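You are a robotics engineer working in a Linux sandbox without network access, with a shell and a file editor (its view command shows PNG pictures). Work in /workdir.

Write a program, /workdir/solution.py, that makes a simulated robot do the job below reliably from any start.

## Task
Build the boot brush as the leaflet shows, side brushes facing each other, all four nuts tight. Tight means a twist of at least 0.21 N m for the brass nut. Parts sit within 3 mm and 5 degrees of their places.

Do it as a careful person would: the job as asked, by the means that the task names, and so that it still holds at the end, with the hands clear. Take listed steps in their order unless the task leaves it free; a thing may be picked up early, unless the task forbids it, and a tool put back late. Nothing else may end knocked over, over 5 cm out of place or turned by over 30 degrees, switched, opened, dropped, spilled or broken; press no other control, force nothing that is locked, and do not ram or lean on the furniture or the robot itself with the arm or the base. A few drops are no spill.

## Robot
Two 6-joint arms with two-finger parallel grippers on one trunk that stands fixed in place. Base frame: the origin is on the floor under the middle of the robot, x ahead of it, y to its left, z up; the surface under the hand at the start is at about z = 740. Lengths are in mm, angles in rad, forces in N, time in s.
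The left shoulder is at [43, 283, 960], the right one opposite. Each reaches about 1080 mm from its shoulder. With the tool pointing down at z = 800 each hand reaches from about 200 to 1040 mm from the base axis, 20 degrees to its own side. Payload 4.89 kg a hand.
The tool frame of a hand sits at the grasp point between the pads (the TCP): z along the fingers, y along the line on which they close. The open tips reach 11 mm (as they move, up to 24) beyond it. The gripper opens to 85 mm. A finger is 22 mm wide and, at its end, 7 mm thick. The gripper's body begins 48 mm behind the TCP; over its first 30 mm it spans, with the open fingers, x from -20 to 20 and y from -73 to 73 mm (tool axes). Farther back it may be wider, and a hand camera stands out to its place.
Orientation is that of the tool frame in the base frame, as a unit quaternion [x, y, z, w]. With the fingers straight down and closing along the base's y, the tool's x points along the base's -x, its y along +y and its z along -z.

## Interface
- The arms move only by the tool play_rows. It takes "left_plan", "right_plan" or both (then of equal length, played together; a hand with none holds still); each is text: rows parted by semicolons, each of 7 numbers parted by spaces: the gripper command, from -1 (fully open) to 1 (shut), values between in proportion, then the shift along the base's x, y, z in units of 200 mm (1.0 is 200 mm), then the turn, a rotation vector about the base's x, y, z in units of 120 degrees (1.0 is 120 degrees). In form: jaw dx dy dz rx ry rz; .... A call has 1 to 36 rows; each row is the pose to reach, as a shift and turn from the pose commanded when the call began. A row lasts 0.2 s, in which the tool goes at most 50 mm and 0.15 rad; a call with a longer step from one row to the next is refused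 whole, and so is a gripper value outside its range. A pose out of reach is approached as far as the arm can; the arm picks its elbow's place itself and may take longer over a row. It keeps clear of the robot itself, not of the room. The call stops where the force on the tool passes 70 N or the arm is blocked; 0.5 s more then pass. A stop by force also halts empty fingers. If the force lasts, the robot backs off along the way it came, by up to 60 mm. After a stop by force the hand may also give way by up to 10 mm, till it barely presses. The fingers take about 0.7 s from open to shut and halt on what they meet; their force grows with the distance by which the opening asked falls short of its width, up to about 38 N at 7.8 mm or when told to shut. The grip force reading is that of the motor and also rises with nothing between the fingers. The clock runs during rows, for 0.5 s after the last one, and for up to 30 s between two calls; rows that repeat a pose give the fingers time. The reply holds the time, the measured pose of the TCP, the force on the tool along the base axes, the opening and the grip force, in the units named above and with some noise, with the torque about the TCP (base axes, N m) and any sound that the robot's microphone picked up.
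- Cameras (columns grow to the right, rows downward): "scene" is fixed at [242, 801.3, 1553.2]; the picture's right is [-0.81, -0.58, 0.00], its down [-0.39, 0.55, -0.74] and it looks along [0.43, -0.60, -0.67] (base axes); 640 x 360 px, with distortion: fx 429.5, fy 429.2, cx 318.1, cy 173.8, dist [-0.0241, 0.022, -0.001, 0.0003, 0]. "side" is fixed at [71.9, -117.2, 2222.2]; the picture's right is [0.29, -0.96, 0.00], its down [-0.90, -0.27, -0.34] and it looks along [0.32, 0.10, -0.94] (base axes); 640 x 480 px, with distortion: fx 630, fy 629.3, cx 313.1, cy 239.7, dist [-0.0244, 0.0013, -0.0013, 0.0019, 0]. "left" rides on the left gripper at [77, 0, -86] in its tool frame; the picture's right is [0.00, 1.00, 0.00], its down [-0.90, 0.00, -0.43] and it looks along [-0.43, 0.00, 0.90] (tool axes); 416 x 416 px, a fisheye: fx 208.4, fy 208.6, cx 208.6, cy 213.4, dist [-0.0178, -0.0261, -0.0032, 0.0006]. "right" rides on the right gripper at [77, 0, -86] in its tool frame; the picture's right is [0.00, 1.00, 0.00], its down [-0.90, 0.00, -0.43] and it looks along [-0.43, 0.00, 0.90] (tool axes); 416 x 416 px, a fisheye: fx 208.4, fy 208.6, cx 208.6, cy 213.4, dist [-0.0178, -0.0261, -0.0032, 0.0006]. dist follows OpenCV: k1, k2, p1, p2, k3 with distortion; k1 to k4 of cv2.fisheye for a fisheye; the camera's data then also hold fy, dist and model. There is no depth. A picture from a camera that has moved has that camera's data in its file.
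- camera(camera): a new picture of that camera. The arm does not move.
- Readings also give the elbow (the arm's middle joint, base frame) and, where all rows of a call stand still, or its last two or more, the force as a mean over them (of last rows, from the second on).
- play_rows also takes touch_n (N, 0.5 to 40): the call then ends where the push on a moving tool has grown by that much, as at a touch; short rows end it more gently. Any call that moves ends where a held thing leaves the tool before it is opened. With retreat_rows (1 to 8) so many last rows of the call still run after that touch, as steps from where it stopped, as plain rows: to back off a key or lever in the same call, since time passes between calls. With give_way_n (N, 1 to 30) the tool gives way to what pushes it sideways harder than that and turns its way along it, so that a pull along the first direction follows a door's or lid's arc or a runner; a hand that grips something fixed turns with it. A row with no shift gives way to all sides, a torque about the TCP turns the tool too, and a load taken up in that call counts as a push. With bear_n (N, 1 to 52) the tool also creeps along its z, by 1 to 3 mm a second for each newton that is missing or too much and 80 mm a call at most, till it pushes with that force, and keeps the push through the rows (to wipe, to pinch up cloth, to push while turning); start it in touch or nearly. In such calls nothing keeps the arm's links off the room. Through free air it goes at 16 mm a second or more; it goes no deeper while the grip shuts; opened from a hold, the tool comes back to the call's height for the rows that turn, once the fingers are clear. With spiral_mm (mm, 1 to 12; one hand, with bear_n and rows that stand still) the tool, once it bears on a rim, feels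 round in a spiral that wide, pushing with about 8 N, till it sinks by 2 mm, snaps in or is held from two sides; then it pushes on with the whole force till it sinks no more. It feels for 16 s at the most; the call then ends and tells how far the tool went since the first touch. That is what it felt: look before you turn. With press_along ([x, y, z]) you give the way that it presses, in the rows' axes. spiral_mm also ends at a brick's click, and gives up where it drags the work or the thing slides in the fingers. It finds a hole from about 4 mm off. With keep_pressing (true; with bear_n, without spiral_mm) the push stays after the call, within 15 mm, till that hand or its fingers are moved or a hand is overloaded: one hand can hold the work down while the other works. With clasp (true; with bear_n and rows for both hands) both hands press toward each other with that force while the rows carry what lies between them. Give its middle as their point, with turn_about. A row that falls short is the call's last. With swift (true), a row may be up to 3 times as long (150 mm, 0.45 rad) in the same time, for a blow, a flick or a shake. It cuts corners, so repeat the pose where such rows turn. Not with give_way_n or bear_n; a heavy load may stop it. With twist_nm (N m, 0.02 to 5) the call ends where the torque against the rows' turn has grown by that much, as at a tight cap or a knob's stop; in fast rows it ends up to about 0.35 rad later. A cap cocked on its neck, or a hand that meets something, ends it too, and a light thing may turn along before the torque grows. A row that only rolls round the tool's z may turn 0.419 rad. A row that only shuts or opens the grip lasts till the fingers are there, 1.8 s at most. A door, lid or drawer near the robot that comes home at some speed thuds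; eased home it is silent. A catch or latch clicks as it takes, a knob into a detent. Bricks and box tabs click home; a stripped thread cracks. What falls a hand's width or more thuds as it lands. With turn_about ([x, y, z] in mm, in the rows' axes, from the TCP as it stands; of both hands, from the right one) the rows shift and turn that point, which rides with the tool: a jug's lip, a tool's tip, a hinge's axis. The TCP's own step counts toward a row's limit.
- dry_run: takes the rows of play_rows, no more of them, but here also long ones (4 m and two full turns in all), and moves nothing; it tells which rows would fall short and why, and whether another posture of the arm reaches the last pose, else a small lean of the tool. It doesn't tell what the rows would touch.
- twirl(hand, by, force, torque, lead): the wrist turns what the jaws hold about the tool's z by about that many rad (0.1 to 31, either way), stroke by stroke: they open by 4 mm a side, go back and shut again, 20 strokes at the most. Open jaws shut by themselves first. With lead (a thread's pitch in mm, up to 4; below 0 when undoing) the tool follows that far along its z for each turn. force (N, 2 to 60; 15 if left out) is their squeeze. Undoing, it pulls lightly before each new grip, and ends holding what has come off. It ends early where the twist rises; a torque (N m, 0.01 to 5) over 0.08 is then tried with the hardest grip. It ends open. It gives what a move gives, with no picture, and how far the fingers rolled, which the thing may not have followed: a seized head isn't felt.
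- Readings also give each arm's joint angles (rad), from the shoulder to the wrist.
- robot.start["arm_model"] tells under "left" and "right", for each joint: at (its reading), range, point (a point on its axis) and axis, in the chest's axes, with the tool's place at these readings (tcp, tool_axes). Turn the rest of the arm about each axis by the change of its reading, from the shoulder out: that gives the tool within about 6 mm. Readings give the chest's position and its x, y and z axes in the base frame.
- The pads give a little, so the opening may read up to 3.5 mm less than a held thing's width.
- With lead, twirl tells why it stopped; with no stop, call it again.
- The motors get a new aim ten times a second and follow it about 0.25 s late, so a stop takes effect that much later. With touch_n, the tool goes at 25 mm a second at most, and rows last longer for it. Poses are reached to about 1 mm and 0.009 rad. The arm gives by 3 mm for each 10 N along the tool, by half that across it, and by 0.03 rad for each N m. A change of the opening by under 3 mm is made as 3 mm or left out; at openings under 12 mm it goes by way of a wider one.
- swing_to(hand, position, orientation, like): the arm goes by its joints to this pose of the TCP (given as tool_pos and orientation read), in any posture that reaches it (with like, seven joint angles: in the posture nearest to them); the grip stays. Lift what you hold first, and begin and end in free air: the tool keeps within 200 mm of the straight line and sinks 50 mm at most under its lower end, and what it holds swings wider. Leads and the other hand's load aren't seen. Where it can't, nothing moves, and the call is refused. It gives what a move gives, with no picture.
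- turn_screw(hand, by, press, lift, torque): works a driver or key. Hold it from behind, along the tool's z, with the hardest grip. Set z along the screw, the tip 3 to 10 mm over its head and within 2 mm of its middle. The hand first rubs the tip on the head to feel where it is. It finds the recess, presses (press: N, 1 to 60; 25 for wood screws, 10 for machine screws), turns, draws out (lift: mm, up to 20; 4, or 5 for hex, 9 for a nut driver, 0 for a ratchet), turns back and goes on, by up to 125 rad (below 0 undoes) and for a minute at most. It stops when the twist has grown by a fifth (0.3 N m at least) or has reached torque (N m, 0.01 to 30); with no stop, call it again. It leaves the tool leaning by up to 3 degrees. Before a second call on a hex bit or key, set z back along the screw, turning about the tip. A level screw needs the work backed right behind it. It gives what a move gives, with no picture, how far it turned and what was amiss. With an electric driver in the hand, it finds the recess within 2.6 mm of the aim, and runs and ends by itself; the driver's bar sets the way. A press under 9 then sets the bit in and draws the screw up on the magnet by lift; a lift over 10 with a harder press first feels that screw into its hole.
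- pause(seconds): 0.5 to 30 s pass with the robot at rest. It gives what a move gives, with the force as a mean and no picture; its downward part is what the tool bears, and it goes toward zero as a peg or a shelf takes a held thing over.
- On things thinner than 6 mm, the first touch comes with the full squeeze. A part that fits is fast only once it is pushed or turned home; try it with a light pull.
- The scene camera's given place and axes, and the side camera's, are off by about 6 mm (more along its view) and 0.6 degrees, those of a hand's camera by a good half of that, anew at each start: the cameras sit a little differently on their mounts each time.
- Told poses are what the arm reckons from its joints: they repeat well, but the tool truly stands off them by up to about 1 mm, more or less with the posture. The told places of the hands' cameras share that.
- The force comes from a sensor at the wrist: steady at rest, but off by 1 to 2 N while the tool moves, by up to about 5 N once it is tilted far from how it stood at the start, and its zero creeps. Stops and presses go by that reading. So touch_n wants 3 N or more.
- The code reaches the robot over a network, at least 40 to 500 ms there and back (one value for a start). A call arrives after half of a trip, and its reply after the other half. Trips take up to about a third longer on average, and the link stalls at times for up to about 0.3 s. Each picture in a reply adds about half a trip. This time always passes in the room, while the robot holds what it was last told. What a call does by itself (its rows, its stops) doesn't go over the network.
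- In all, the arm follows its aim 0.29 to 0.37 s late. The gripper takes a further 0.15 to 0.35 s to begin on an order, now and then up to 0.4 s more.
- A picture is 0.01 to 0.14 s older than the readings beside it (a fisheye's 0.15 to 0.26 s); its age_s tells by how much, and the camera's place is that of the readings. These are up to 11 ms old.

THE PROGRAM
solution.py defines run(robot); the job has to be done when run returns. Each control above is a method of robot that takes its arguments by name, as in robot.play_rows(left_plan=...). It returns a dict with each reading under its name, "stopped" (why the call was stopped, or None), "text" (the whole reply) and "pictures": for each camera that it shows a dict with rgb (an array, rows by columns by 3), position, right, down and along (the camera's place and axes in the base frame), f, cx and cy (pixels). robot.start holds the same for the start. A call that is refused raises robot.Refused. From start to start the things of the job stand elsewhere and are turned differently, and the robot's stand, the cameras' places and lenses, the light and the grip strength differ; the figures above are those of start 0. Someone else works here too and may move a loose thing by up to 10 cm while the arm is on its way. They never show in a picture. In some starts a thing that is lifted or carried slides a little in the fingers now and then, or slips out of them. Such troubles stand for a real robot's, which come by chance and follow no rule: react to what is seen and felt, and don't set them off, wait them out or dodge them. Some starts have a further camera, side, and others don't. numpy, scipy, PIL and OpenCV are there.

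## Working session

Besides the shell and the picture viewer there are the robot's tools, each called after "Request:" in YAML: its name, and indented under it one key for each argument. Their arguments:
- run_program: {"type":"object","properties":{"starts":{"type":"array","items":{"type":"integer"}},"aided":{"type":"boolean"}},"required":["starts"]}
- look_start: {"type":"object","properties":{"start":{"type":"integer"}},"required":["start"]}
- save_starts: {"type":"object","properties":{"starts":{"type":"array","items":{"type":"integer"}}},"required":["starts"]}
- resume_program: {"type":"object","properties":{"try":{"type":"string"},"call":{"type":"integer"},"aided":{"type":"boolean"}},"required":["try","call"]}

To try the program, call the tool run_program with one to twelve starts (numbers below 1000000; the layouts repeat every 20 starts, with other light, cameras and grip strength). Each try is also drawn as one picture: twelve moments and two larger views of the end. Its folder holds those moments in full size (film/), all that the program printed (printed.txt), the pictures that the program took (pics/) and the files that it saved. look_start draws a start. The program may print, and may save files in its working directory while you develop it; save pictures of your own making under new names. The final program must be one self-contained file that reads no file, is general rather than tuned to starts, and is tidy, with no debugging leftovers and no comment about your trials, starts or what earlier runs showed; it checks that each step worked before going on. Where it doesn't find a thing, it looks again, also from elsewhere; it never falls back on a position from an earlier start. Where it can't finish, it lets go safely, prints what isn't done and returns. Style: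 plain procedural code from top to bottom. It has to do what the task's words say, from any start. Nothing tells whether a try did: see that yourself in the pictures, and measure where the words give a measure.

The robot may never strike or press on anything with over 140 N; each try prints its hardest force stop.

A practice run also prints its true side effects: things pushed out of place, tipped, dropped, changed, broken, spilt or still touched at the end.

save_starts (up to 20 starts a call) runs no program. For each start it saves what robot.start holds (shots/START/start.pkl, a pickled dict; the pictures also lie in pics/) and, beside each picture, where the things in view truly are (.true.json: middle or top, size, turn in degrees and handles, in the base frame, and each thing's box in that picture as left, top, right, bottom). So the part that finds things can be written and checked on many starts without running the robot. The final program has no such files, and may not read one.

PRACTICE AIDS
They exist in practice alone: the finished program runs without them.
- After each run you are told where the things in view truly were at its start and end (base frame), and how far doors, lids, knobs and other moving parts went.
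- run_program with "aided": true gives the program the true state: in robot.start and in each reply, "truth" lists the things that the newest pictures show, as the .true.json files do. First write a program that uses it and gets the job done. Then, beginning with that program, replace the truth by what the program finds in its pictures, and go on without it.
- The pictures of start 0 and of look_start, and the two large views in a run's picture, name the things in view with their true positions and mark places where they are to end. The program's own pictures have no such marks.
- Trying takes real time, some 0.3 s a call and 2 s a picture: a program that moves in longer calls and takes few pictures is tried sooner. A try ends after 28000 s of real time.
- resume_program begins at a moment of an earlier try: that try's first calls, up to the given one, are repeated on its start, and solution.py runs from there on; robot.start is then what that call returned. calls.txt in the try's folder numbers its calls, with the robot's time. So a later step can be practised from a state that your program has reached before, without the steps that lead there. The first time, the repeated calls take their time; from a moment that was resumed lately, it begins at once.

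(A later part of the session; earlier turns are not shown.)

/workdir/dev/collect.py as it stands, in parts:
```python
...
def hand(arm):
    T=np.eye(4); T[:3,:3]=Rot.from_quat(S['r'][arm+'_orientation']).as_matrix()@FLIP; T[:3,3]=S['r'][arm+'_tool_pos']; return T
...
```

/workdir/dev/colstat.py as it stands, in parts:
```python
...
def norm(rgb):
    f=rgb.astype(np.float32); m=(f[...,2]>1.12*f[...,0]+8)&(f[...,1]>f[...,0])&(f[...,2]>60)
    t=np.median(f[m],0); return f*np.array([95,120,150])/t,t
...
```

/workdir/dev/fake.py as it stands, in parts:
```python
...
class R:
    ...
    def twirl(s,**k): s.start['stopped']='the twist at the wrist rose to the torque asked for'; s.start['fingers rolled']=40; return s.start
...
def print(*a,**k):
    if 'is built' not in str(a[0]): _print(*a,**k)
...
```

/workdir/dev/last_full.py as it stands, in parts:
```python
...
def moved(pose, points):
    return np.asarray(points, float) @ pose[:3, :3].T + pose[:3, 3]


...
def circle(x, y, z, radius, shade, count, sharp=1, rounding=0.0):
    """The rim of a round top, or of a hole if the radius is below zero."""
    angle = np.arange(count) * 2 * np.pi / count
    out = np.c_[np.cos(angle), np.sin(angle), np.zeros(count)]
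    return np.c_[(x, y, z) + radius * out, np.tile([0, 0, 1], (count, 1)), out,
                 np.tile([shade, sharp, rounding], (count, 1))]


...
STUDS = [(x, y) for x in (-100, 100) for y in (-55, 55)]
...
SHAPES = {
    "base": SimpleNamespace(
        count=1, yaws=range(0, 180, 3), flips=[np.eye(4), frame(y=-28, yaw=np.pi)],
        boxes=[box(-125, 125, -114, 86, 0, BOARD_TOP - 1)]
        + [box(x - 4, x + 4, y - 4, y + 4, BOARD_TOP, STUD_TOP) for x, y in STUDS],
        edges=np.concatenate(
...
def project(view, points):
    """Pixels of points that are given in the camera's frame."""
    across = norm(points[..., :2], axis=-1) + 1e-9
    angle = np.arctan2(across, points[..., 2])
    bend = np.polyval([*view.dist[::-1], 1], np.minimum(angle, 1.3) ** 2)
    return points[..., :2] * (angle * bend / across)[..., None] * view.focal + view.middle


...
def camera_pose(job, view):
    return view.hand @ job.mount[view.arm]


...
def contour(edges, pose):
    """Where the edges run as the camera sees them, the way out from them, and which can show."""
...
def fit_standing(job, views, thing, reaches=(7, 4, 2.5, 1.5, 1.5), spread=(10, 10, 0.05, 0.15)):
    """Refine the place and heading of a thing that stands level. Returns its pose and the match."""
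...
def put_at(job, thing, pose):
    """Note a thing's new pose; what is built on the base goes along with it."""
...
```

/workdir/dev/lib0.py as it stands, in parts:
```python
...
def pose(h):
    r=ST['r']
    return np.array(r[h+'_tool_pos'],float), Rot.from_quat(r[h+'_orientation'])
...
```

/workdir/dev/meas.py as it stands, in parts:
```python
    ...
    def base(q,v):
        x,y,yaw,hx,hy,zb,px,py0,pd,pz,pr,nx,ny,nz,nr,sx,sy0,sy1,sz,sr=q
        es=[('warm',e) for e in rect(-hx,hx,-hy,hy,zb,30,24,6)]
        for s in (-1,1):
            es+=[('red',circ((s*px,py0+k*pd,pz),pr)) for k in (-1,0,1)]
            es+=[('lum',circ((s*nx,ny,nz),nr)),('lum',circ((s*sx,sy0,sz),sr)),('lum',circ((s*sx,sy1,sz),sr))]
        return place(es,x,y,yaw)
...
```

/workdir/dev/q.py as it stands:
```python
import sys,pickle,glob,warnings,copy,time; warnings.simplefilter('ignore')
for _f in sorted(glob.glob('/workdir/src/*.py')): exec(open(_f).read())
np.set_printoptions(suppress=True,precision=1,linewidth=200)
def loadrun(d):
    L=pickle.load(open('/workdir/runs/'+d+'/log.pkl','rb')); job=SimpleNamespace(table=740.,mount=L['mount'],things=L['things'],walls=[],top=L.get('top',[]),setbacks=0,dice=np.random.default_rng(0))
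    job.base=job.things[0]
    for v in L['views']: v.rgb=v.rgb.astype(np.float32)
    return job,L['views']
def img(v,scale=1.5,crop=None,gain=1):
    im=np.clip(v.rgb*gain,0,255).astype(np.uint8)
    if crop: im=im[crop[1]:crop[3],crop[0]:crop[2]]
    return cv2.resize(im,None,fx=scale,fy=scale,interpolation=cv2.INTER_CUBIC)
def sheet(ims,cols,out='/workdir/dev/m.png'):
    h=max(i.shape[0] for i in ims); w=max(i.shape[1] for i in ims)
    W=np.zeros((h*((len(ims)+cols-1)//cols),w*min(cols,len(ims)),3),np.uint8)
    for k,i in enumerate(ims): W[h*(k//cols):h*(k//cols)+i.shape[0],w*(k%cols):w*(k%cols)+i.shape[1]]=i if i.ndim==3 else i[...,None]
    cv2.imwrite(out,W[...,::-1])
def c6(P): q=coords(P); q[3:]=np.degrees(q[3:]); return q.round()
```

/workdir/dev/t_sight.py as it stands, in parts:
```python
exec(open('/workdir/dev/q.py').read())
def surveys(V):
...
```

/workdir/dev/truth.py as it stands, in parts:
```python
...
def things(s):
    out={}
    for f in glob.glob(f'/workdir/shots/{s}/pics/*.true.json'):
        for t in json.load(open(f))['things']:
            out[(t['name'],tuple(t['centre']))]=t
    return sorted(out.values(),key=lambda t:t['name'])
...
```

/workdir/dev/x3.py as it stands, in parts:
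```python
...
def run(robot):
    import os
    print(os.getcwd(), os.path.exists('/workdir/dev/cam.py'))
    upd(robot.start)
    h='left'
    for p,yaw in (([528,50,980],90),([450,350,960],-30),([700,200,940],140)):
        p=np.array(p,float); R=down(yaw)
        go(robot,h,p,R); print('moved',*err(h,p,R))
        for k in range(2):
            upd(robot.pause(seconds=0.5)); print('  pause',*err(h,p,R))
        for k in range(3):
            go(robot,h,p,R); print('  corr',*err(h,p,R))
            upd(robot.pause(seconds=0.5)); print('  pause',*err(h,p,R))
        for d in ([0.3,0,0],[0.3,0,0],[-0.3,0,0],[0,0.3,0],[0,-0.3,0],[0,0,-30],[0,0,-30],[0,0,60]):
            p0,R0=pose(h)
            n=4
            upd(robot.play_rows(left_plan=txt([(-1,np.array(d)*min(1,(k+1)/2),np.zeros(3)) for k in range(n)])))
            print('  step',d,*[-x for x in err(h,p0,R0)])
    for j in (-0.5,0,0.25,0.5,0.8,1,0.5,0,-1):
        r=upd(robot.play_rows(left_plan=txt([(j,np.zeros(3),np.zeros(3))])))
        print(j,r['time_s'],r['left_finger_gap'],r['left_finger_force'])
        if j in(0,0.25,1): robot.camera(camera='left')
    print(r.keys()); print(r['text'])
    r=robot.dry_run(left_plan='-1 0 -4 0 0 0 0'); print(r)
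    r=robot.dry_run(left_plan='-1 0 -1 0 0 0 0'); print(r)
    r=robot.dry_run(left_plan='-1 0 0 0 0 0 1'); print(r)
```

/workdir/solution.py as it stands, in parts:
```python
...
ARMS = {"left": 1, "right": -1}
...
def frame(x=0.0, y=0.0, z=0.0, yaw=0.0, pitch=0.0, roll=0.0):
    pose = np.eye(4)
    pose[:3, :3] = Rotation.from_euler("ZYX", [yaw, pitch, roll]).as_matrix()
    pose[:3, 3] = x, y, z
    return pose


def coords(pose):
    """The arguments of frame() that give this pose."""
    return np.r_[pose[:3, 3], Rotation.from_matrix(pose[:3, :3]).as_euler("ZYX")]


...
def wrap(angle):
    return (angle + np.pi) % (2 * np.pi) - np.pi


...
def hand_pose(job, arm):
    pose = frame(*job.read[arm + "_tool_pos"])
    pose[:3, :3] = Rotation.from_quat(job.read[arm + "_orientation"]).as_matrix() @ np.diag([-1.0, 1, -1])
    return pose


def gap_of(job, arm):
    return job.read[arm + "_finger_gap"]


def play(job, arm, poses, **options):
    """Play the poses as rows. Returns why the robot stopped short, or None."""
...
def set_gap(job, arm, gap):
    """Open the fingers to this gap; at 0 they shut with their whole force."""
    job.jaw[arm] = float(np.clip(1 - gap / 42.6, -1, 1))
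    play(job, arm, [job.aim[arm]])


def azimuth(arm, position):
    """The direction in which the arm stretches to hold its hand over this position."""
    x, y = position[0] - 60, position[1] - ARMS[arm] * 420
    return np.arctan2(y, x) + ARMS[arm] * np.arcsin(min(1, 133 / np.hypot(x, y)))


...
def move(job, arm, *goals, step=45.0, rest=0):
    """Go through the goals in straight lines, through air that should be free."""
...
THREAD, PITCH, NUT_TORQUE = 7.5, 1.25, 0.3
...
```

```bash
cd /workdir && ls runs/022_start36/pics | head -80 | tr '\n' ' '; python3 - <<'E'
import cv2,glob,numpy as np
fs=sorted(glob.glob('/workdir/runs/022_start36/pics/*right.png'))
print(len(fs))
ims=[cv2.imread(f) for f in fs]
sel=[ims[k] for k in (-29,-28,-22,-16,-14,-13,-8,-2)]
o=[cv2.resize(i[220:400,118:298],None,fx=2,fy=2,interpolation=cv2.INTER_CUBIC) for i in sel]
cv2.imwrite('/workdir/dev/m.png',np.vstack([np.hstack(o[:4]),np.hstack(o[4:])]))
E
```

```text
609_right.json 609_right.png 613_right.json 613_right.png 617_right.json 617_right.png 622_right.json 622_right.png 626_right.json 626_right.png 630_right.json 630_right.png 635_right.json 635_right.png 639_right.json 639_right.png 644_right.json 644_right.png 648_right.json 648_right.png 652_right.json 652_right.png 654_right.json 654_right.png 657_right.json 657_right.png 659_right.json 659_right.png 662_right.json 662_right.png 664_right.json 664_right.png 666_right.json 666_right.png 668_right.json 668_right.png 670_right.json 670_right.png 672_right.json 672_right.png 674_right.json 674_right.png 676_right.json 676_right.png 678_right.json 678_right.png 680_right.json 680_right.png 682_right.json 682_right.png 684_right.json 684_right.png 686_right.json 686_right.png 689_right.json 689_right.png 691_right.json 691_right.png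 693_right.json 693_right.png 695_right.json 695_right.png 697_right.json 697_right.png 699_right.json 699_right.png 701_right.json 701_right.png 703_right.json 703_right.png 705_right.json 705_right.png 707_right.json 707_right.png 709_right.json 709_right.png 711_right.json 711_right.png 713_right.json 713_right.png 41
```

View /workdir/dev/m.png

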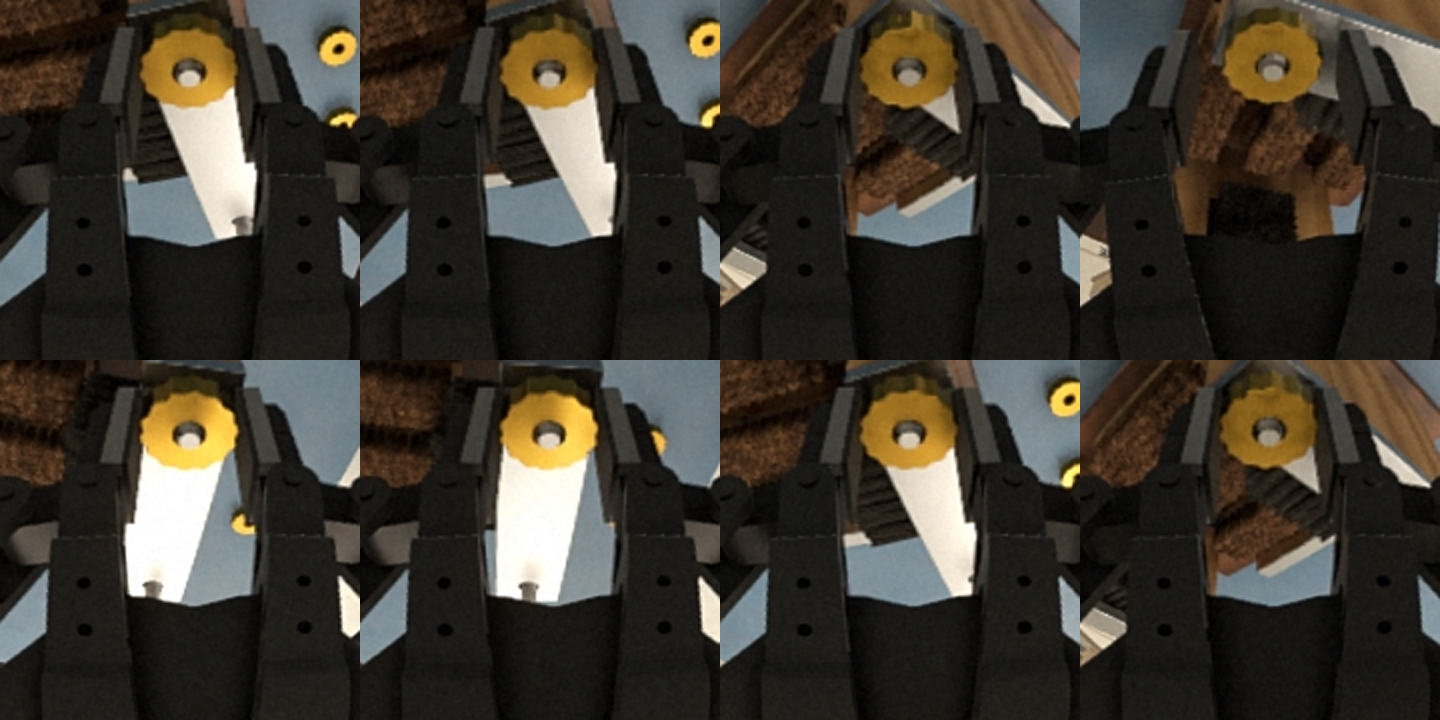

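```bash
cd /workdir && cat src/*.py > solution.py && cat >> solution.py <<'E'

def run(robot):
    job = SimpleNamespace(robot=robot, read=robot.start, things=[], jaw={a: 1 - 44 / 42.6 for a in ARMS})
    job.aim = {arm: hand_pose(job, arm) for arm in ARMS}; arm = min(ARMS, key=lambda a: job.aim[a][2, 3])
    H0 = job.aim[arm]
    def nut():
        r = robot.camera(camera=arm); p = H0[:2, 3]
        u = min((u for u in r['truth'] if u['name'] == 'brass nut'), key=lambda u: norm(np.array(u['centre'][:2]) - p))
        return u['centre'], u['yaw']
    print('nut', nut(), H0[:3, 3])
    for k, T in enumerate((0.04, 0.04, 0.07, 0.1, 0.15, 0.2, 0.25, 0.3, 0.35, 0.4, 0.5)):
        move(job, arm, frame(*H0[:2, 3], 905 if k == 0 else 903.5, coords(job.aim[arm])[3]), rest=1)
        job.read = r = robot.twirl(hand=arm, by=10 if k < 2 else 4, lead=PITCH, torque=T); job.aim[arm] = hand_pose(job, arm)
        set_gap(job, arm, 44)
        print(T, r['fingers rolled'], r['strokes'], (r['stopped'] or '')[-30:], nut())
    for z in (903.5, 902):
        H = frame(*H0[:2, 3], z, azimuth(arm, H0[:2, 3]) + 1)
        move(job, arm, H, rest=3); set_gap(job, arm, 0); play(job, arm, [H] * 3)
        print('shut', z, job.read[arm + '_wrist_force'], job.read[arm + '_finger_force'], gap_of(job, arm))
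        set_gap(job, arm, 44)
    H = frame(*H0[:2, 3], 903.5, azimuth(arm, H0[:2, 3]) - 1)
    move(job, arm, H, rest=3); t0 = job.read[arm + '_torque'][2]; set_gap(job, arm, 0); out = []
    for k in range(1, 13):
        play(job, arm, [H @ frame(yaw=0.04 * k)])
        out.append('%.2f:%.2f/%.0f' % (wrap(coords(H)[3] - coords(hand_pose(job, arm))[3]), job.read[arm + '_torque'][2] - t0, nut()[1]))
    print('undo', *out)
E
grep -n twirl runs/021_start32/calls.txt | head -4
```

```text
611:611 1081.8 s twirl
614:614 1126.2 s twirl
617:617 1170.4 s twirl
620:620 1220.0 s twirl
```

Request:
resume_program:
  try: "021_start36"
  call: 553
  aided: true

```text
start 36: the program ran to its end; ended at 1332 s after 79 calls; force stops 0; side effects: boot nut is still touched; picture: runs/023_start36/film.png
truly, at the start (base frame, mm): boot brush base middle [659.0, 10.0, 817.0], turned -175.0 degrees; sole brush middle [477.0, 189.0, 760.0], turned 9.0 degrees; sole brush middle [609.0, 215.0, 760.0], turned -88.0 degrees; sole brush middle [738.0, 217.0, 760.0], turned -83.0 degrees; heel bar middle [855.0, 315.0, 757.0], turned 107.0 degrees; wooden cheek middle [665.0, -185.0, 792.0], turned 84.0 degrees; side brush middle [515.0, -216.0, 769.0], turned -102.0 degrees; top rail middle [537.0, -332.0, 744.0], turned -41.0 degrees; wooden cheek middle [569.0, 364.0, 792.0], turned -95.0 degrees; side brush middle [758.0, -416.0, 769.0], turned -169.0 degrees; top rail middle [572.0, 547.0, 744.0], turned -1.0 degrees; brass nut middle [462.0, 121.0, 747.0], turned -76.0 degrees; brass nut middle [506.0, -148.0, 747.0], turned -86.0 degrees; brass nut middle [673.0, -303.0, 747.0], turned -15.0 degrees; brass nut middle [470.0, 39.0, 747.0], turned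 -178.0 degrees
truly, at the end (base frame, mm): boot brush base middle [658.0, 10.0, 817.0], turned -175.0 degrees; sole brush middle [660.0, -4.0, 784.0], turned 5.0 degrees; sole brush middle [664.0, -57.0, 784.0], turned 5.0 degrees; sole brush middle [656.0, 47.0, 784.0], turned 5.0 degrees; heel bar middle [652.0, 92.0, 781.0], turned -175.0 degrees; wooden cheek middle [759.0, 4.0, 816.0], turned 4.0 degrees; side brush middle [738.0, 2.0, 838.0], turned 4.0 degrees; top rail middle [759.0, 3.0, 873.0], turned 4.0 degrees; wooden cheek middle [561.0, -13.0, 816.0], turned -176.0 degrees; side brush middle [582.0, -11.0, 838.0], turned -176.0 degrees; top rail middle [560.0, -13.0, 873.0], turned -176.0 degrees; brass nut middle [462.0, 121.0, 747.0], turned -76.0 degrees; brass nut middle [506.0, -148.0, 747.0], turned -86.0 degrees; brass nut middle [564.0, -67.0, 884.0], turned -29.0 degrees; brass nut middle [470.0, 39.0, 747.0], turned -178.0 degrees; boot brush leaflet middle [939.0, -12.0, 873.0], turned -96.0 degrees
nut ([565.0, -67.0, 885.0], 74.0) [566.5 -67.6 905.4]
0.04 7.383 8 t rose to the torque asked for ([565.0, -67.0, 884.0], -4.0)
0.04 0.0 2 t rose to the torque asked for ([565.0, -67.0, 884.0], -6.0)
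0.07 0.017 2 t rose to the torque asked for ([565.0, -67.0, 884.0], -16.0)
0.1 0.017 2 t rose to the torque asked for ([565.0, -67.0, 884.0], -18.0)
0.15 0.017 2 t rose to the torque asked for ([565.0, -67.0, 884.0], -20.0)
0.2 0.017 2 t rose to the torque asked for ([565.0, -67.0, 884.0], -25.0)
0.25 0.017 2 t rose to the torque asked for ([565.0, -67.0, 884.0], -26.0)
0.3 3.997 3  ([564.0, -67.0, 884.0], -28.0)
0.35 3.299 4 t rose to the torque asked for ([564.0, -67.0, 884.0], -29.0)
0.4 3.997 2  ([564.0, -67.0, 884.0], -30.0)
0.5 3.997 3  ([564.0, -67.0, 884.0], -31.0)
shut 903.5 [-5.5, -1.1, 0.2] 23.3 30.0
shut 902 [-4.8, 0.8, 1.0] 23.9 30.0
undo -0.03:-0.13/-31 -0.07:-0.11/-31 -0.11:-0.11/-31 -0.15:-0.07/-31 -0.19:-0.05/-31 -0.23:-0.14/-31 -0.27:-0.16/-30 -0.31:-0.19/-30 -0.35:-0.17/-30 -0.38:-0.20/-30 -0.43:-0.16/-29 -0.47:-0.13/-29
```

```bash
cd /workdir && python3 - <<'E'
s=open('solution.py').read()
a=s.rindex("    for k, T in enumerate(")
s=s[:a]+'''    for k in range(2):
        move(job, arm, frame(*H0[:2, 3], 905 if k == 0 else 903.5, coords(job.aim[arm])[3]), rest=1)
        job.read = r = robot.twirl(hand=arm, by=10, lead=PITCH, torque=0.03); job.aim[arm] = hand_pose(job, arm)
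        set_gap(job, arm, 44); c, y = nut()
        print(r['fingers rolled'], r['strokes'], (r['stopped'] or '')[-30:], c, y)
        if r['stopped']: break
    H = frame(*c[:2], 903.5, azimuth(arm, H0[:2, 3]) + 1)
    move(job, arm, H, rest=3); t0 = job.read[arm + '_torque'][2]; set_gap(job, arm, 0); out = []
    print('shut', job.read[arm + '_wrist_force'], job.read[arm + '_finger_force'], gap_of(job, arm), nut())
    for k in range(1, 25):
        play(job, arm, [H @ frame(yaw=-0.045 * k)])
        out.append('%.0f:%.2f/%.0f' % (np.degrees(wrap(coords(H)[3] - coords(hand_pose(job, arm))[3])), job.read[arm + '_torque'][2] - t0, nut()[1]))
    print('do', *out); set_gap(job, arm, 44); print(nut())
    for T in (0.2, 0.25, 0.3, 0.35, 0.4, 0.5, 0.6):
        move(job, arm, frame(*c[:2], 903.5, coords(job.aim[arm])[3]), rest=1)
        job.read = r = robot.twirl(hand=arm, by=3, lead=PITCH, torque=T); job.aim[arm] = hand_pose(job, arm)
        set_gap(job, arm, 44)
        print(T, r['fingers rolled'], r['strokes'], (r['stopped'] or '')[-30:], nut())
'''
open('solution.py','w').write(s)
E
```

```text
(no output)
```

Request:
resume_program:
  try: "021_start32"
  call: 619
  aided: true

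```text
start 32: the program ran to its end; ended at 1432 s after 87 calls; force stops 0; side effects: none; picture: runs/024_start32/film.png
truly, at the start (base frame, mm): boot brush base middle [503.0, 27.0, 817.0], turned -83.0 degrees; sole brush middle [502.0, 223.0, 760.0], turned -151.0 degrees; sole brush middle [409.0, 418.0, 760.0], turned -177.0 degrees; sole brush middle [368.0, 306.0, 760.0], turned 128.0 degrees; heel bar middle [673.0, 158.0, 757.0], turned 93.0 degrees; wooden cheek middle [630.0, -500.0, 792.0], turned -99.0 degrees; side brush middle [547.0, -191.0, 769.0], turned 73.0 degrees; top rail middle [651.0, -407.0, 744.0], turned -78.0 degrees; wooden cheek middle [582.0, 338.0, 792.0], turned 113.0 degrees; side brush middle [592.0, -313.0, 769.0], turned -90.0 degrees; top rail middle [599.0, 473.0, 744.0], turned -144.0 degrees; brass nut middle [444.0, -305.0, 747.0], turned 127.0 degrees; brass nut middle [359.0, -208.0, 747.0], turned -95.0 degrees; brass nut middle [768.0, -307.0, 747.0], turned -83.0 degrees; brass nut middle [441.0, -160.0, 747.0], turned -166.0 degrees; boot brush leaflet middle [860.0, -42.0, 873.0], turned -86.0 degrees
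truly, at the end (base frame, mm): boot brush base middle [503.0, 26.0, 817.0], turned -83.0 degrees; sole brush middle [465.0, 22.0, 784.0], turned 97.0 degrees; sole brush middle [516.0, 27.0, 784.0], turned 97.0 degrees; sole brush middle [568.0, 33.0, 784.0], turned 97.0 degrees; heel bar middle [420.0, 17.0, 781.0], turned 97.0 degrees; wooden cheek middle [528.0, -71.0, 816.0], turned -83.0 degrees; side brush middle [508.0, 106.0, 838.0], turned 96.0 degrees; top rail middle [528.0, -71.0, 873.0], turned -83.0 degrees; wooden cheek middle [505.0, 127.0, 816.0], turned 96.0 degrees; side brush middle [525.0, -50.0, 838.0], turned -83.0 degrees; top rail middle [506.0, 127.0, 873.0], turned -84.0 degrees; brass nut middle [583.0, -65.0, 884.0], turned 105.0 degrees; brass nut middle [359.0, -208.0, 747.0], turned -95.0 degrees; brass nut middle [768.0, -307.0, 747.0], turned -83.0 degrees; brass nut middle [441.0, -160.0, 747.0], turned -166.0 degrees; boot brush leaflet middle [860.0, -42.0, 873.0], turned -86.0 degrees
nut ([583.0, -65.0, 885.0], -145.0) [583.2 -63.6 904.2]
0.017 2 t rose to the torque asked for [583.0, -65.0, 885.0] -146.0
shut [-2.1, 1.1, 0.4] 37.5 29.9 ([583.0, -65.0, 885.0], -146.0)
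do 2:0.02/-148 5:0.01/-151 8:0.01/-153 10:0.02/-156 13:0.03/-159 15:0.01/-161 18:0.01/-164 20:0.01/-166 23:0.02/-169 26:0.02/-171 29:0.03/-174 31:0.02/-176 33:0.02/-179 36:0.00/178 39:0.01/176 41:0.01/173 44:0.02/171 46:0.01/168 49:0.02/165 52:0.02/163 54:0.01/160 57:0.01/158 59:0.02/155 62:0.02/152
([583.0, -65.0, 885.0], 152.0)
0.2 3.002 3  ([583.0, -65.0, 885.0], -19.0)
0.25 3.002 3  ([583.0, -65.0, 884.0], 169.0)
0.3 0.733 3 t rose to the torque asked for ([583.0, -65.0, 884.0], 112.0)
0.35 0.017 2 t rose to the torque asked for ([583.0, -65.0, 884.0], 111.0)
0.4 3.002 7  ([583.0, -65.0, 884.0], 107.0)
0.5 3.002 3  ([583.0, -65.0, 884.0], 106.0)
0.6 3.002 4  ([583.0, -65.0, 884.0], 105.0)
```

```bash
cd /workdir && for s in 37 40; do echo == $s; grep -v "fallen\|found" runs/021_start$s/printed.txt | awk '/PICK . *.*side brush/{p=1} /PICK.*top rail/{p=0} p' | grep -v "fit base\|lost\|base True" | sed -E 's/ +/ /g' | cut -c1-190 | head -64; done
```

```text
== 37
[ 851] PICK right side brush upright [ 683. -320.] grip [ 0. 0. 61.] w 72 tilt 0 merit 0.0
[ 865] fit side brush v [123, 124, 125] d [ 0.17 0.21 -0.01 0.06] m 1.00
[ 865] fit side brush v [125] d [ 0.05 0.04 -0.01 -0.34] m 1.00
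[ 874] true [ 0. -0.3 0.3] tilt 0
[ 874] held side brush v 126 d 0.53 gap 72.0
[ 876] PLACE right side brush [94.5 0. 69. 90. ]
[ 883] true [-0.6 -0.8 -0.5] tilt 0
[ 885] true [-0.8 -0.6 -0.1] tilt 0
[ 887] true [-0.5 -0.2 -0.4] tilt 0
[ 892] true [-1. -0.8 0. ] tilt 0
[ 892] fit cheek v [127, 128, 129, 130] d [-0.62 0.66 -0. 0.25] m 0.91
[ 906] probes 1 (0.4 0.2 0.1 n7)>-6.0
[ 922] lower press_home left 4.8 calls 2
[ 923] PICK right side brush upright [ 688. -154.] grip [ 3. 16. 48.] w 44.0 tilt 22 merit 2.4
[ 939] fit side brush v [131, 132, 133] d [ 0.54 -0.13 -0. 0.04] m 0.88
[ 939] fit side brush v [133] d [-0.19 -0.01 -0. -0.12] m 0.90
[ 966] lower set_down left 10.1 calls 2
[ 970] SET DOWN side brush upright [591. 192.]
[1000] LIE side brush upright
[1000] PICK left side brush upright [590. 192.] grip [ 0. 0. 61.] w 72 tilt 0 merit 0.0
[1010] fit side brush v [139, 140, 141] d [-0.04 0.85 -0.02 -0.14] m 0.98
[1010] fit side brush v [141] d [-0. -0.05 -0.01 0.06] m 1.00
[1019] true [ 0.4 -0.6 -0.7] tilt 0
[1019] held side brush v 142 d -0.33 gap 72.0
[1021] PLACE left side brush [-94.5 0. 69. -90. ]
[1029] true [ 0.1 0.4 -0.8] tilt 0
[1032] true [ 0.4 -0.3 -0.4] tilt 0
[1034] true [-0.2 -0. -0.7] tilt 0
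[1038] true [-0.4 0.2 -0.1] tilt 0
[1038] fit cheek v [143, 144, 145, 146] d [-0.52 -0.52 -0. -0.27] m 0.74
[1262] probes 21 (0.0 0.1 -0.1 n2)>0.5 (0.2 -0.3 -0.1 n8)>0.5 .. (-0.2 0.2 -2.3 n8)>0.3 (0.4 0.2 2.0 n4)>0.3
Looking again: the side brush did not go on.
[1262] STOCK
[1276] lower set_down left 9.9 calls 2
[1279] SET DOWN side brush upright [591. 192.]
[1320] PICK left side brush upright [587. 189.] grip [ 0. 0. 61.] w 72 tilt 0 merit 0.0
[1334] fit side brush v [159, 160, 161] d [-0.72 -0.21 -0.02 -0.23] m 0.98
[1334] fit side brush v [161] d [ 0.01 -0.08 -0.01 -0.28] m 0.98
[1343] true [ 0.3 -0.1 -0.7] tilt 0
[1343] held side brush v 162 d 0.07 gap 72.0
[1345] PLACE left side brush [-94.5 0. 69. -90. ]
[1353] true [ 0. 0.2 -0.6] tilt 0
[1355] true [-0.2 0.5 -0.8] tilt 0
[1358] true [ 0. -0.3 -0.3] tilt 0
[1362] true [-0.3 -0.5 0.1] tilt 0
[1362] fit cheek v [163, 164, 165, 166] d [-0.57 -0.5 -0. -0.3 ] m 0.79
[1380] probes 1 (-0.4 -0.5 0.2 n10)>-5.9
[1396] lower press_home left 3.8 calls 2
== 40
[ 630] PICK left side brush upright [ 473. -160.] grip [ 0. 0. 61.] w 72 tilt 0 merit 0.0
[ 650] fit side brush v [90, 91, 92] d [ 0.39 -0.49 -0.01 0.09] m 0.92
[ 650] fit side brush v [92] d [ 0. -0.16 -0.01 0.11] m 1.00
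[ 659] true [-0.2 0.9 0.6] tilt 0
[ 659] held side brush v 93 d 0.14 gap 72.0
[ 661] PLACE left side brush [-94.5 0. 69. -90. ]
[ 667] true [-0.5 0.3 -0.1] tilt 0
[ 669] true [-2.4 0.5 -1.3] tilt 4
[ 671] true [-1.6 0.3 -2.1] tilt 4
[ 676] true [-2.2 0.5 -1.6] tilt 4
[ 676] fit cheek v [94, 95, 96, 97] d [ 0.47 -1.09 -0. 0.76] m 0.70
[ 851] probes 21 (0.2 0.0 0.0 n1)>0.3 (0.3 -0.6 0.0 n1)>0.3 .. (0.4 -0.3 -2.1 n3)>0.1 (-0.4 -0.2 2.0 n9)>-0.1
Looking again: the side brush did not go on.
[ 851] STOCK
[ 864] lower set_down left 9.2 calls 2
[ 867] SET DOWN side brush upright [ 472. -160.]
[ 908] PICK left side brush upright [ 472. -156.] grip [ 0. 0. 61.] w 72 tilt 0 merit 0.0
[ 924] fit side brush v [110, 111, 112] d [ 0.26 -0.22 -0.02 0.13] m 0.94
[ 924] fit side brush v [112] d [ 0.16 -0.22 -0.01 0.31] m 1.00
[ 933] true [ 0. 0.8 -0.4] tilt 0
[ 933] held side brush v 113 d -0.09 gap 72.0
[ 935] PLACE left side brush [-94.5 0. 69. -90. ]
[ 940] true [-0.6 -0.3 0.1] tilt 0
[ 943] true [-0.8 0.5 -0.1] tilt 0
[ 945] true [-0.6 0.2 0.3] tilt 0
[ 949] true [-0.8 -0.3 -0.2] tilt 0
[ 949] fit cheek v [114, 115, 116, 117] d [ 0.43 -0.32 -0. 0.33] m 0.71
[ 968] probes 1 (-0.4 0.4 -0.3 n10)>-5.9
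[ 984] lower press_home left 3.9 calls 2
[ 985] PICK right side brush upright [ 719. -134.] grip [ 0. 0. 61.] w 72 tilt 0 merit 0.0
[1000] fit side brush v [118, 119, 120] d [-0.12 0.01 -0.01 0.21] m 0.98
[1000] fit side brush v [120] d [-0.17 0.2 -0.01 -0.26] m 0.98
[1013] true [-0.3 0.1 0.6] tilt 0
[1013] held side brush v 121 d 0.27 gap 72.0
[1014] PLACE right side brush [94.5 0. 69. 90. ]
[1024] true [-0.2 -0.3 -0.1] tilt 0
[1026] true [-0. -0.1 -0.3] tilt 0
[1028] true [-0.4 -0.5 -0.1] tilt 0
[1032] true [-1.2 -0.3 -1.4] tilt 4
[1032] fit cheek v [122, 123, 124, 125] d [ 0.41 -0.46 -0.01 0.46] m 0.91
[1319] probes 21 (-0.4 0.0 0.1 n10)>0.1 (0.0 -0.9 0.1 n8)>-0.0 .. (0.0 -0.6 -2.0 n8)>1.2 (0.3 -0.4 2.2 n6)>0.9
Looking again: the side brush did not go on.
[1319] STOCK
[1335] lower set_down left 10.1 calls 2
[1338] SET DOWN side brush upright [ 719. -134.]
[1382] PICK right side brush upright [ 717. -128.] grip [ 0. 0. 61.] w 72 tilt 0 merit 0.0
[1395] fit side brush v [138, 139, 140] d [-0.2 -0.51 -0.01 0.53] m 0.87
[1395] fit side brush v [140] d [-0.11 0.21 -0.01 0.22] m 0.96
[1406] true [ 0.3 -0.6 0.6] tilt 0
[1406] held side brush v 141 d -0.28 gap 72.0
[1407] PLACE right side brush [94.5 0. 69. 90. ]
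[1417] true [0.4 0.4 0.5] tilt 0
[1420] true [0.2 0.1 0.1] tilt 0
[1422] true [-0.2 -0.3 0.7] tilt 0
[1426] true [-0.3 -0.2 0.6] tilt 0
[1426] fit cheek v [142, 143, 144, 145] d [-0.07 0.13 -0.01 0.66] m 0.79
[1443] probes 1 (-0.5 -0.2 0.1 n9)>-5.4
[1459] lower press_home left 4.5 calls 2
```

```bash
cd /workdir && grep -h -A1 "lower set_down" runs/02[01]_start*/printed.txt | grep -v "^--" | paste - - | sed -E 's/.*left ([0-9.-]+) calls ([0-9]+).*SET DOWN ([a-z]+) ?(brush|bar|rail)? ([a-z ]+) \[.*/\3 \5 \1/' | sort | awk '{k=$1; for(i=2;i<NF;i++) k=k" "$i; a[k]=a[k]" "$NF} END{for(k in a) print k":"a[k]}' | sort; grep -v "fallen\|found" runs/021_start39/printed.txt | awk '/PICK.*nut/{n++} n==3' | grep -v "lost\|base True" | sed -E 's/ +/ /g' | cut -c1-190 | head -20;  grep -v "fallen\|found" runs/021_start42/printed.txt | awk '/slipped/{p=1} /PICK.*side/{p=0} p' | grep -v "  fit \|  true\|base True" | sed -E 's/ +/ /g' | cut -c1-190 | head -30
```

```text
cheek face up: 13.8 14.0 5.1
cheek upright: 16.7 4.5 4.6 5.0 5.0 5.1 7.3
heel face up: 4.9 5.2 5.2
heel on one end: 4.6 4.8 5.0
heel on the other end: 4.8 4.9 5.0
heel upright: 4.0 4.8 4.9 4.9 4.9 4.9 5.0 5.0 5.0 5.1 5.1 5.2
nut face down: 4.9
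nut face up: 3.1 4.9 5.6
nut on one end: 5.7
nut on the other end: 5.1
nut upright: 4.6 4.9 5.3 5.4 5.9
nut upside down: 5.0 5.0 5.5
side upright: 10.1 10.1 4.9 5.1 9.2 9.9
side upside down: 4.1 4.6 4.7 5.2
sole on the other end: 4.3 4.8
sole upright: 4.5
top upright: 5.0
[1656] PICK right nut upright [ 655. -364.] grip [ 0. 0. 26.] w 30 tilt 0 merit 0.0
[1667] fit nut v [145, 146, 147] d [-0.18 0.12 0. -0.01] m 0.93
[1667] fit nut v [147] d [-0.1 0.09 0. -0. ] m 0.88
[1679] true [-0.1 0.5 0.7] tilt 0
[1679] held nut v 148 d -0.44 gap 30.0
[1681] PLACE right nut [-100. 55. 137. 180.]
[1686] true [0.3 0.8 0.7] tilt 0
[1689] true [0.1 0.6 0.9] tilt 0
[1692] true [0.5 0.2 1.2] tilt 0
[1692] fit base v [149, 150, 151] d [-1.77 0.7 -0.01 -0.05] m 0.56
[1692] fit base v [151] d [ 0.87 0.13 -0. -0.02] m 0.78
[1696] true [0.5 0.3 0.9] tilt 0
[1696] fit base v [149, 150, 151, 152] d [ 0.15 0.04 -0.01 0.01] m 0.48
[1847] probes 17 (-0.1 0.1 -0.0 n3)>-0.2 (0.4 0.3 -0.0 n6)>-0.2 .. (0.2 -1.1 -0.0 n3)>-0.4 (0.8 -0.6 -0.0 n4)>-0.4
Looking again: the nut did not go on.
[1847] STOCK
[1861] lower set_down left 5.3 calls 2
[1865] SET DOWN nut upright [ 655. -364.]
Looking again: the cheek slipped out of the right hand.
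[ 544] STOCK
[ 586] lost nut upright [ 486.59 -229.75]
[ 620] LIE cheek propped
[ 634] LIE nut on the other end
[ 634] PICK right cheek propped [ 485. -140.] grip [50. 25. 84.] w 40.0 tilt 36 merit -5.3
[ 680] lower set_down left 16.7 calls 2
[ 682] SET DOWN cheek upright [ 505. -175.]
[ 705] LIE cheek propped
[ 705] PICK right cheek propped [ 522. -180.] grip [50. 27. 78.] w 40.0 tilt 37 merit -5.6
[ 746] lower set_down left 7.3 calls 2
[ 749] SET DOWN cheek upright [ 505. -175.]
[ 776] LIE cheek upright
Looking again: no hand can get at the nut.
[ 776] STOCK
[ 824] lost nut upright [ 626.93 -137.63]
[ 824] lost nut on the other end [ 795.23 -144.09]
[ 852] LIE nut upright
[ 878] LIE nut upright
[ 878] PICK right cheek upright [ 502. -171.] grip [ 0. -8. 99.] w 15 tilt 0 merit 0.0
[ 901] held cheek v 121 d 0.05 gap 15.1
[ 903] PLACE right cheek [100. 0. 24. 90.]
[ 938] probes 1 (-0.0 0.2 0.0 n10)>-6.2
[ 955] lower press_home left 3.2 calls 1
[ 963] lower press_home left 3.4 calls 1
```

```bash
cd /workdir && export OMP_NUM_THREADS=1 && python3 - <<'E'
exec(open('dev/q.py').read())
np.set_printoptions(precision=2)
job,V=loadrun('021_start39')
for i in (141,142,143,144,149,150,151,152,168,169,170,171):
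    if i>=len(V): continue
    v=V[i]; job.things=v.things; job.base=v.things[0]
    b=[u for u in v.truth if 'base' in u['name']]
    P,m=fit_standing(job,[v],job.base)
    print(i,v.arm,'%.0f'%v.time,coords(v.hand)[:4],'prior',coords(job.base.pose)[[0,1]],'fit',coords(P)[[0,1]],'%.2f'%np.degrees(coords(P)[3]),'%.2f'%m,b and (b[0]['centre'],b[0]['yaw']))
ims=[]
for i in (149,150,151,152):
    v=V[i]; im=img(v,1.5); B=V[152].things[0].pose
    pts,_,sh=contour(SHAPES['base'].edges,inv(camera_pose(job,v))@B)
    for p in project(v,moved(inv(camera_pose(job,v))@B,pts[sh])): cv2.circle(im,tuple(((p+.5)*1.5).astype(int)),1,(0,255,0),-1)
    ims.append(im)
sheet(ims,2)
E
grep -h "  fallen" runs/02[01]_start*/printed.txt | python3 -c "
import sys,re,collections
D=collections.defaultdict(list)
for l in sys.stdin:
    m=re.search(r'fallen (.*) v \[(.*?)\] m ([-\d.]+) .*true \[(.*?)\]',l)
    if not m: continue
    e=max(abs(float(x)) for x in m[4].split()); ids=[int(x) for x in m[2].split(',')]
    insp=ids==list(range(ids[0],ids[0]+len(ids)))
    D[m[1],insp,e<12].append(float(m[3]))
for k in sorted(D): v=sorted(D[k]); print(k,len(v),v[:4] if k[2] else v[-4:])
"
```

```text
141 right 1437 [577.6   51.2  944.3    0.81] prior [642.55  33.06] fit [643.86  32.55] -178.33 0.86 ([642.0, 47.0, 817.0], -179.0)
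142 right 1440 [504.6  120.1  944.7    0.81] prior [642.55  33.06] fit [644.31  32.11] -178.45 0.89 ([642.0, 47.0, 817.0], -179.0)
143 right 1442 [540.8   85.2  945.1    0.81] prior [642.55  33.06] fit [644.35  32.32] -178.32 0.89 ([642.0, 47.0, 817.0], -179.0)
144 right 1447 [542.    84.8  932.4    0.81] prior [644.16  32.4 ] fit [644.42  32.26] -178.27 0.89 ([642.0, 47.0, 817.0], -179.0)
149 right 1686 [747.   -69.9  944.5    0.03] prior [644.22  32.35] fit [642.66  31.62] -178.45 0.89 ([642.0, 47.0, 817.0], -178.0)
150 right 1689 [744.2   30.4  944.3    0.03] prior [644.22  32.35] fit [646.33  31.89] -178.39 0.65 ([642.0, 47.0, 817.0], -178.0)
151 right 1692 [745.8  -19.2  944.     0.03] prior [644.22  32.35] fit [644.2   31.56] -178.38 0.50 ([642.0, 47.0, 817.0], -178.0)
152 right 1696 [747.8  -20.3  931.3    0.03] prior [646.01  31.7 ] fit [643.06  31.52] -178.33 0.70 ([642.0, 47.0, 817.0], -178.0)
168 right 1938 [ 689.  -192.6  765.7   -0. ] prior [642.13  32.04] fit [642.25  25.41] -178.93 0.00 ([642.0, 47.0, 817.0], -178.0)
169 right 1945 [744.5  -70.   944.2    0.02] prior [642.13  32.04] fit [642.21  31.81] -178.47 0.93 ([642.0, 47.0, 817.0], -178.0)
170 right 1948 [741.7   30.   944.7    0.02] prior [642.13  32.04] fit [645.98  31.69] -178.26 0.71 ([642.0, 47.0, 817.0], -178.0)
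171 right 1950 [742.3  -19.8  944.8    0.02] prior [642.13  32.04] fit [644.52  31.56] -178.42 0.67 ([642.0, 47.0, 817.0], -178.0)
('cheek', False, False) 15 [1.72, 1.88, 1.89, 1.97]
('cheek', False, True) 33 [0.77, 0.93, 1.21, 1.33]
('cheek', True, True) 24 [0.98, 1.0, 1.12, 1.13]
('heel bar', False, False) 9 [0.1, 0.12, 0.17, 1.84]
('heel bar', False, True) 15 [0.8, 0.85, 1.74, 1.84]
('heel bar', True, True) 29 [0.34, 0.34, 0.34, 0.35]
('nut', False, False) 28 [0.24, 0.8, 0.87, 0.87]
('nut', False, True) 13 [0.3, 0.61, 0.76, 1.16]
('nut', True, False) 1 [0.25]
('nut', True, True) 22 [0.37, 0.9, 0.9, 0.91]
('side brush', False, True) 30 [0.36, 0.48, 0.5, 0.59]
('side brush', True, True) 17 [0.72, 0.86, 0.88, 0.91]
('sole brush', False, False) 15 [0.1, 1.57, 1.72, 1.83]
('sole brush', False, True) 36 [0.0, 0.0, 0.0, 0.94]
('sole brush', True, True) 20 [0.91, 0.96, 1.19, 1.23]
('top rail', False, False) 3 [-0.18, 0.16, 0.33]
('top rail', False, True) 6 [2.19, 2.78, 2.83, 2.95]
('top rail', True, True) 4 [3.12, 3.22, 3.3, 3.33]
```

View /workdir/dev/m.png

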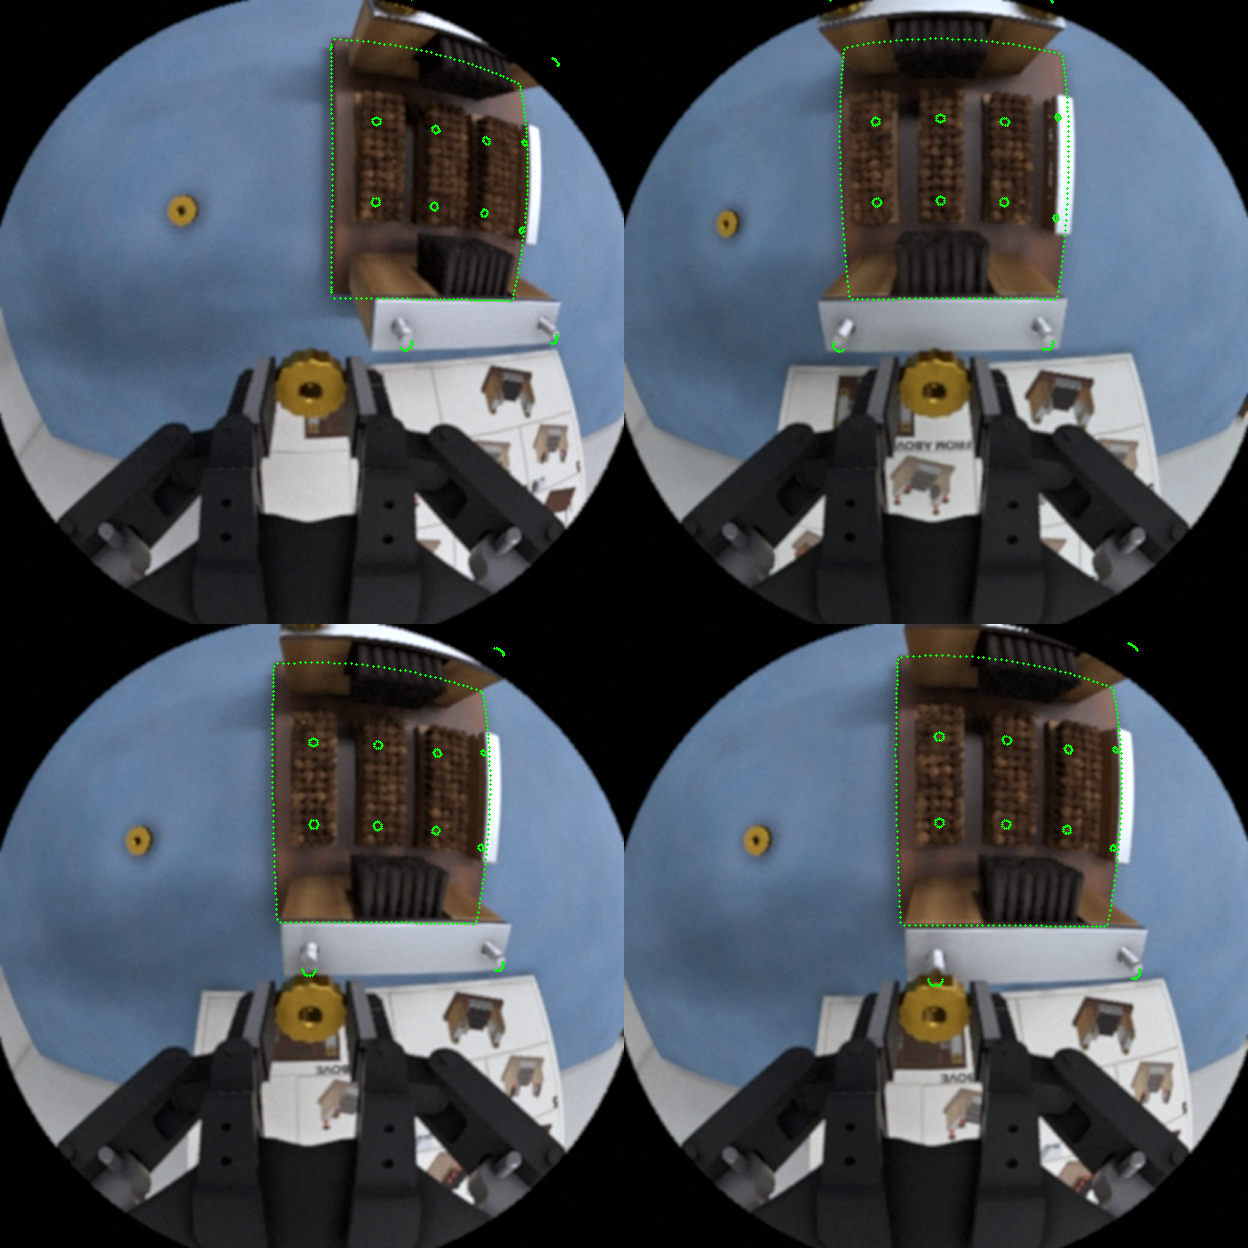

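```bash
cd /workdir && export OMP_NUM_THREADS=1 && cat > dev/t_rail.py <<'E'
exec(open('/workdir/dev/q.py').read())
np.set_printoptions(precision=1)
A=[];B=[]
for s in range(32,44):
    job,V=loadrun('021_start%d'%s); out=[]
    for i,v in enumerate(V):
        h=[t for t in v.things if t.holder]
        if not(h and h[0].kind=='nut' and 925<v.hand[2,3]<938): continue
        views=V[i-3:i+1]; job.things=copy.deepcopy(v.things); job.base=job.things[0]
        put_at(job,job.base,fit_standing(job,views,job.base,(2.5,1.5,1.5),(1,1,.05,.005))[0])
        seat=min((frame(x,y,137) for x,y in STUDS),key=lambda S:norm((job.base.pose@S-v.hand)[:2,3]))
        a=(job.base.pose@seat)[:2,3]
        rail=min((t for t in job.things if t.kind=='top rail'),key=lambda t:norm((t.pose-v.hand)[:2,3]))
        P,m=fit_standing(job,views,rail,(7,4,2.5,1.5,1.5),(3,3,.05,.01)); b=(P@inv(rail.seat)@seat)[:2,3]
        T=[np.array(u['centre'][:2]) for w in V[i+1:i+9] for u in w.truth if u['name']=='brass nut' and u['centre'][2]==884 and norm(u['centre'][:2]-a)<8]
        R=job.base.pose[:2,:2]
        if T: A.append((a-T[0])@R); B.append((b-T[0])@R)
        out.append('%s m%.2f'%((b-a)@R,m))
    print(s,*out)
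A=np.array(A);B=np.array(B); np.set_printoptions(precision=2); print(len(A),'base rms',np.sqrt((A**2).mean(0)),abs(A).max(0),'rail',np.sqrt((B**2).mean(0)),abs(B).max(0))
E
python3 dev/t_rail.py
```

```text
32 [0.1 0.8] m0.90 [-0.1 -0.2] m0.85 [ 0.4 -0.3] m0.99 [-0.2 -0. ] m1.00
33 [0.7 0.6] m0.98 [-0.3 -0.1] m1.00 [ 0.9 -0.1] m1.00 [0.2 0.3] m0.85
34 [-0.3 -0.4] m1.00 [-0.1 -0.8] m1.00 [-1.6 -0.2] m0.56 [-0.1 -0.6] m0.88
35 [-0.2 -0.8] m0.97 [-0.2  0.3] m0.66 [0.3 0.4] m0.63 [-0.1  0.7] m0.82
36 [0.1 0.9] m0.97 [-0.  -0.5] m0.93 [0.3 0.2] m0.81 [0.2 0.3] m0.88
37 [-0.   0.5] m0.97 [-0.2  0.2] m0.81 [-0.3  0.3] m0.97 [ 0.8 -0.6] m0.97
38 [-0.7  0.6] m0.95 [-0.9  0.5] m0.90 [-0.4  1. ] m0.92 [-0.2  0.7] m0.74
39 [0.  0.2] m0.97 [0.8 0.1] m0.86 [ 3.1 -0.1] m0.88 [-0.1 -0.1] m1.00 [ 0.6 -0. ] m0.95
40 [ 0.2 -0.2] m0.95 [-0.5  0.5] m0.64 [ 0.2 -0.3] m0.80 [0.6 0.1] m0.48
41 [0.1 0.5] m0.93 [0.5 0. ] m0.99 [-0.4  0.1] m0.87 [-1.4  0. ] m0.81
42 [-0.1 -0.3] m0.95 [-0.1  0.1] m0.98 [-0.9 -0.4] m0.99 [-0.7  0.5] m0.79
43 [-0.3  0. ] m0.95 [0.  0.2] m0.79 [-0.2  0.1] m0.99 [0.1 0.4] m0.95
36 base rms [0.83 0.46] [2.34 1.33] rail [0.95 0.51] [2.47 1.25]
```

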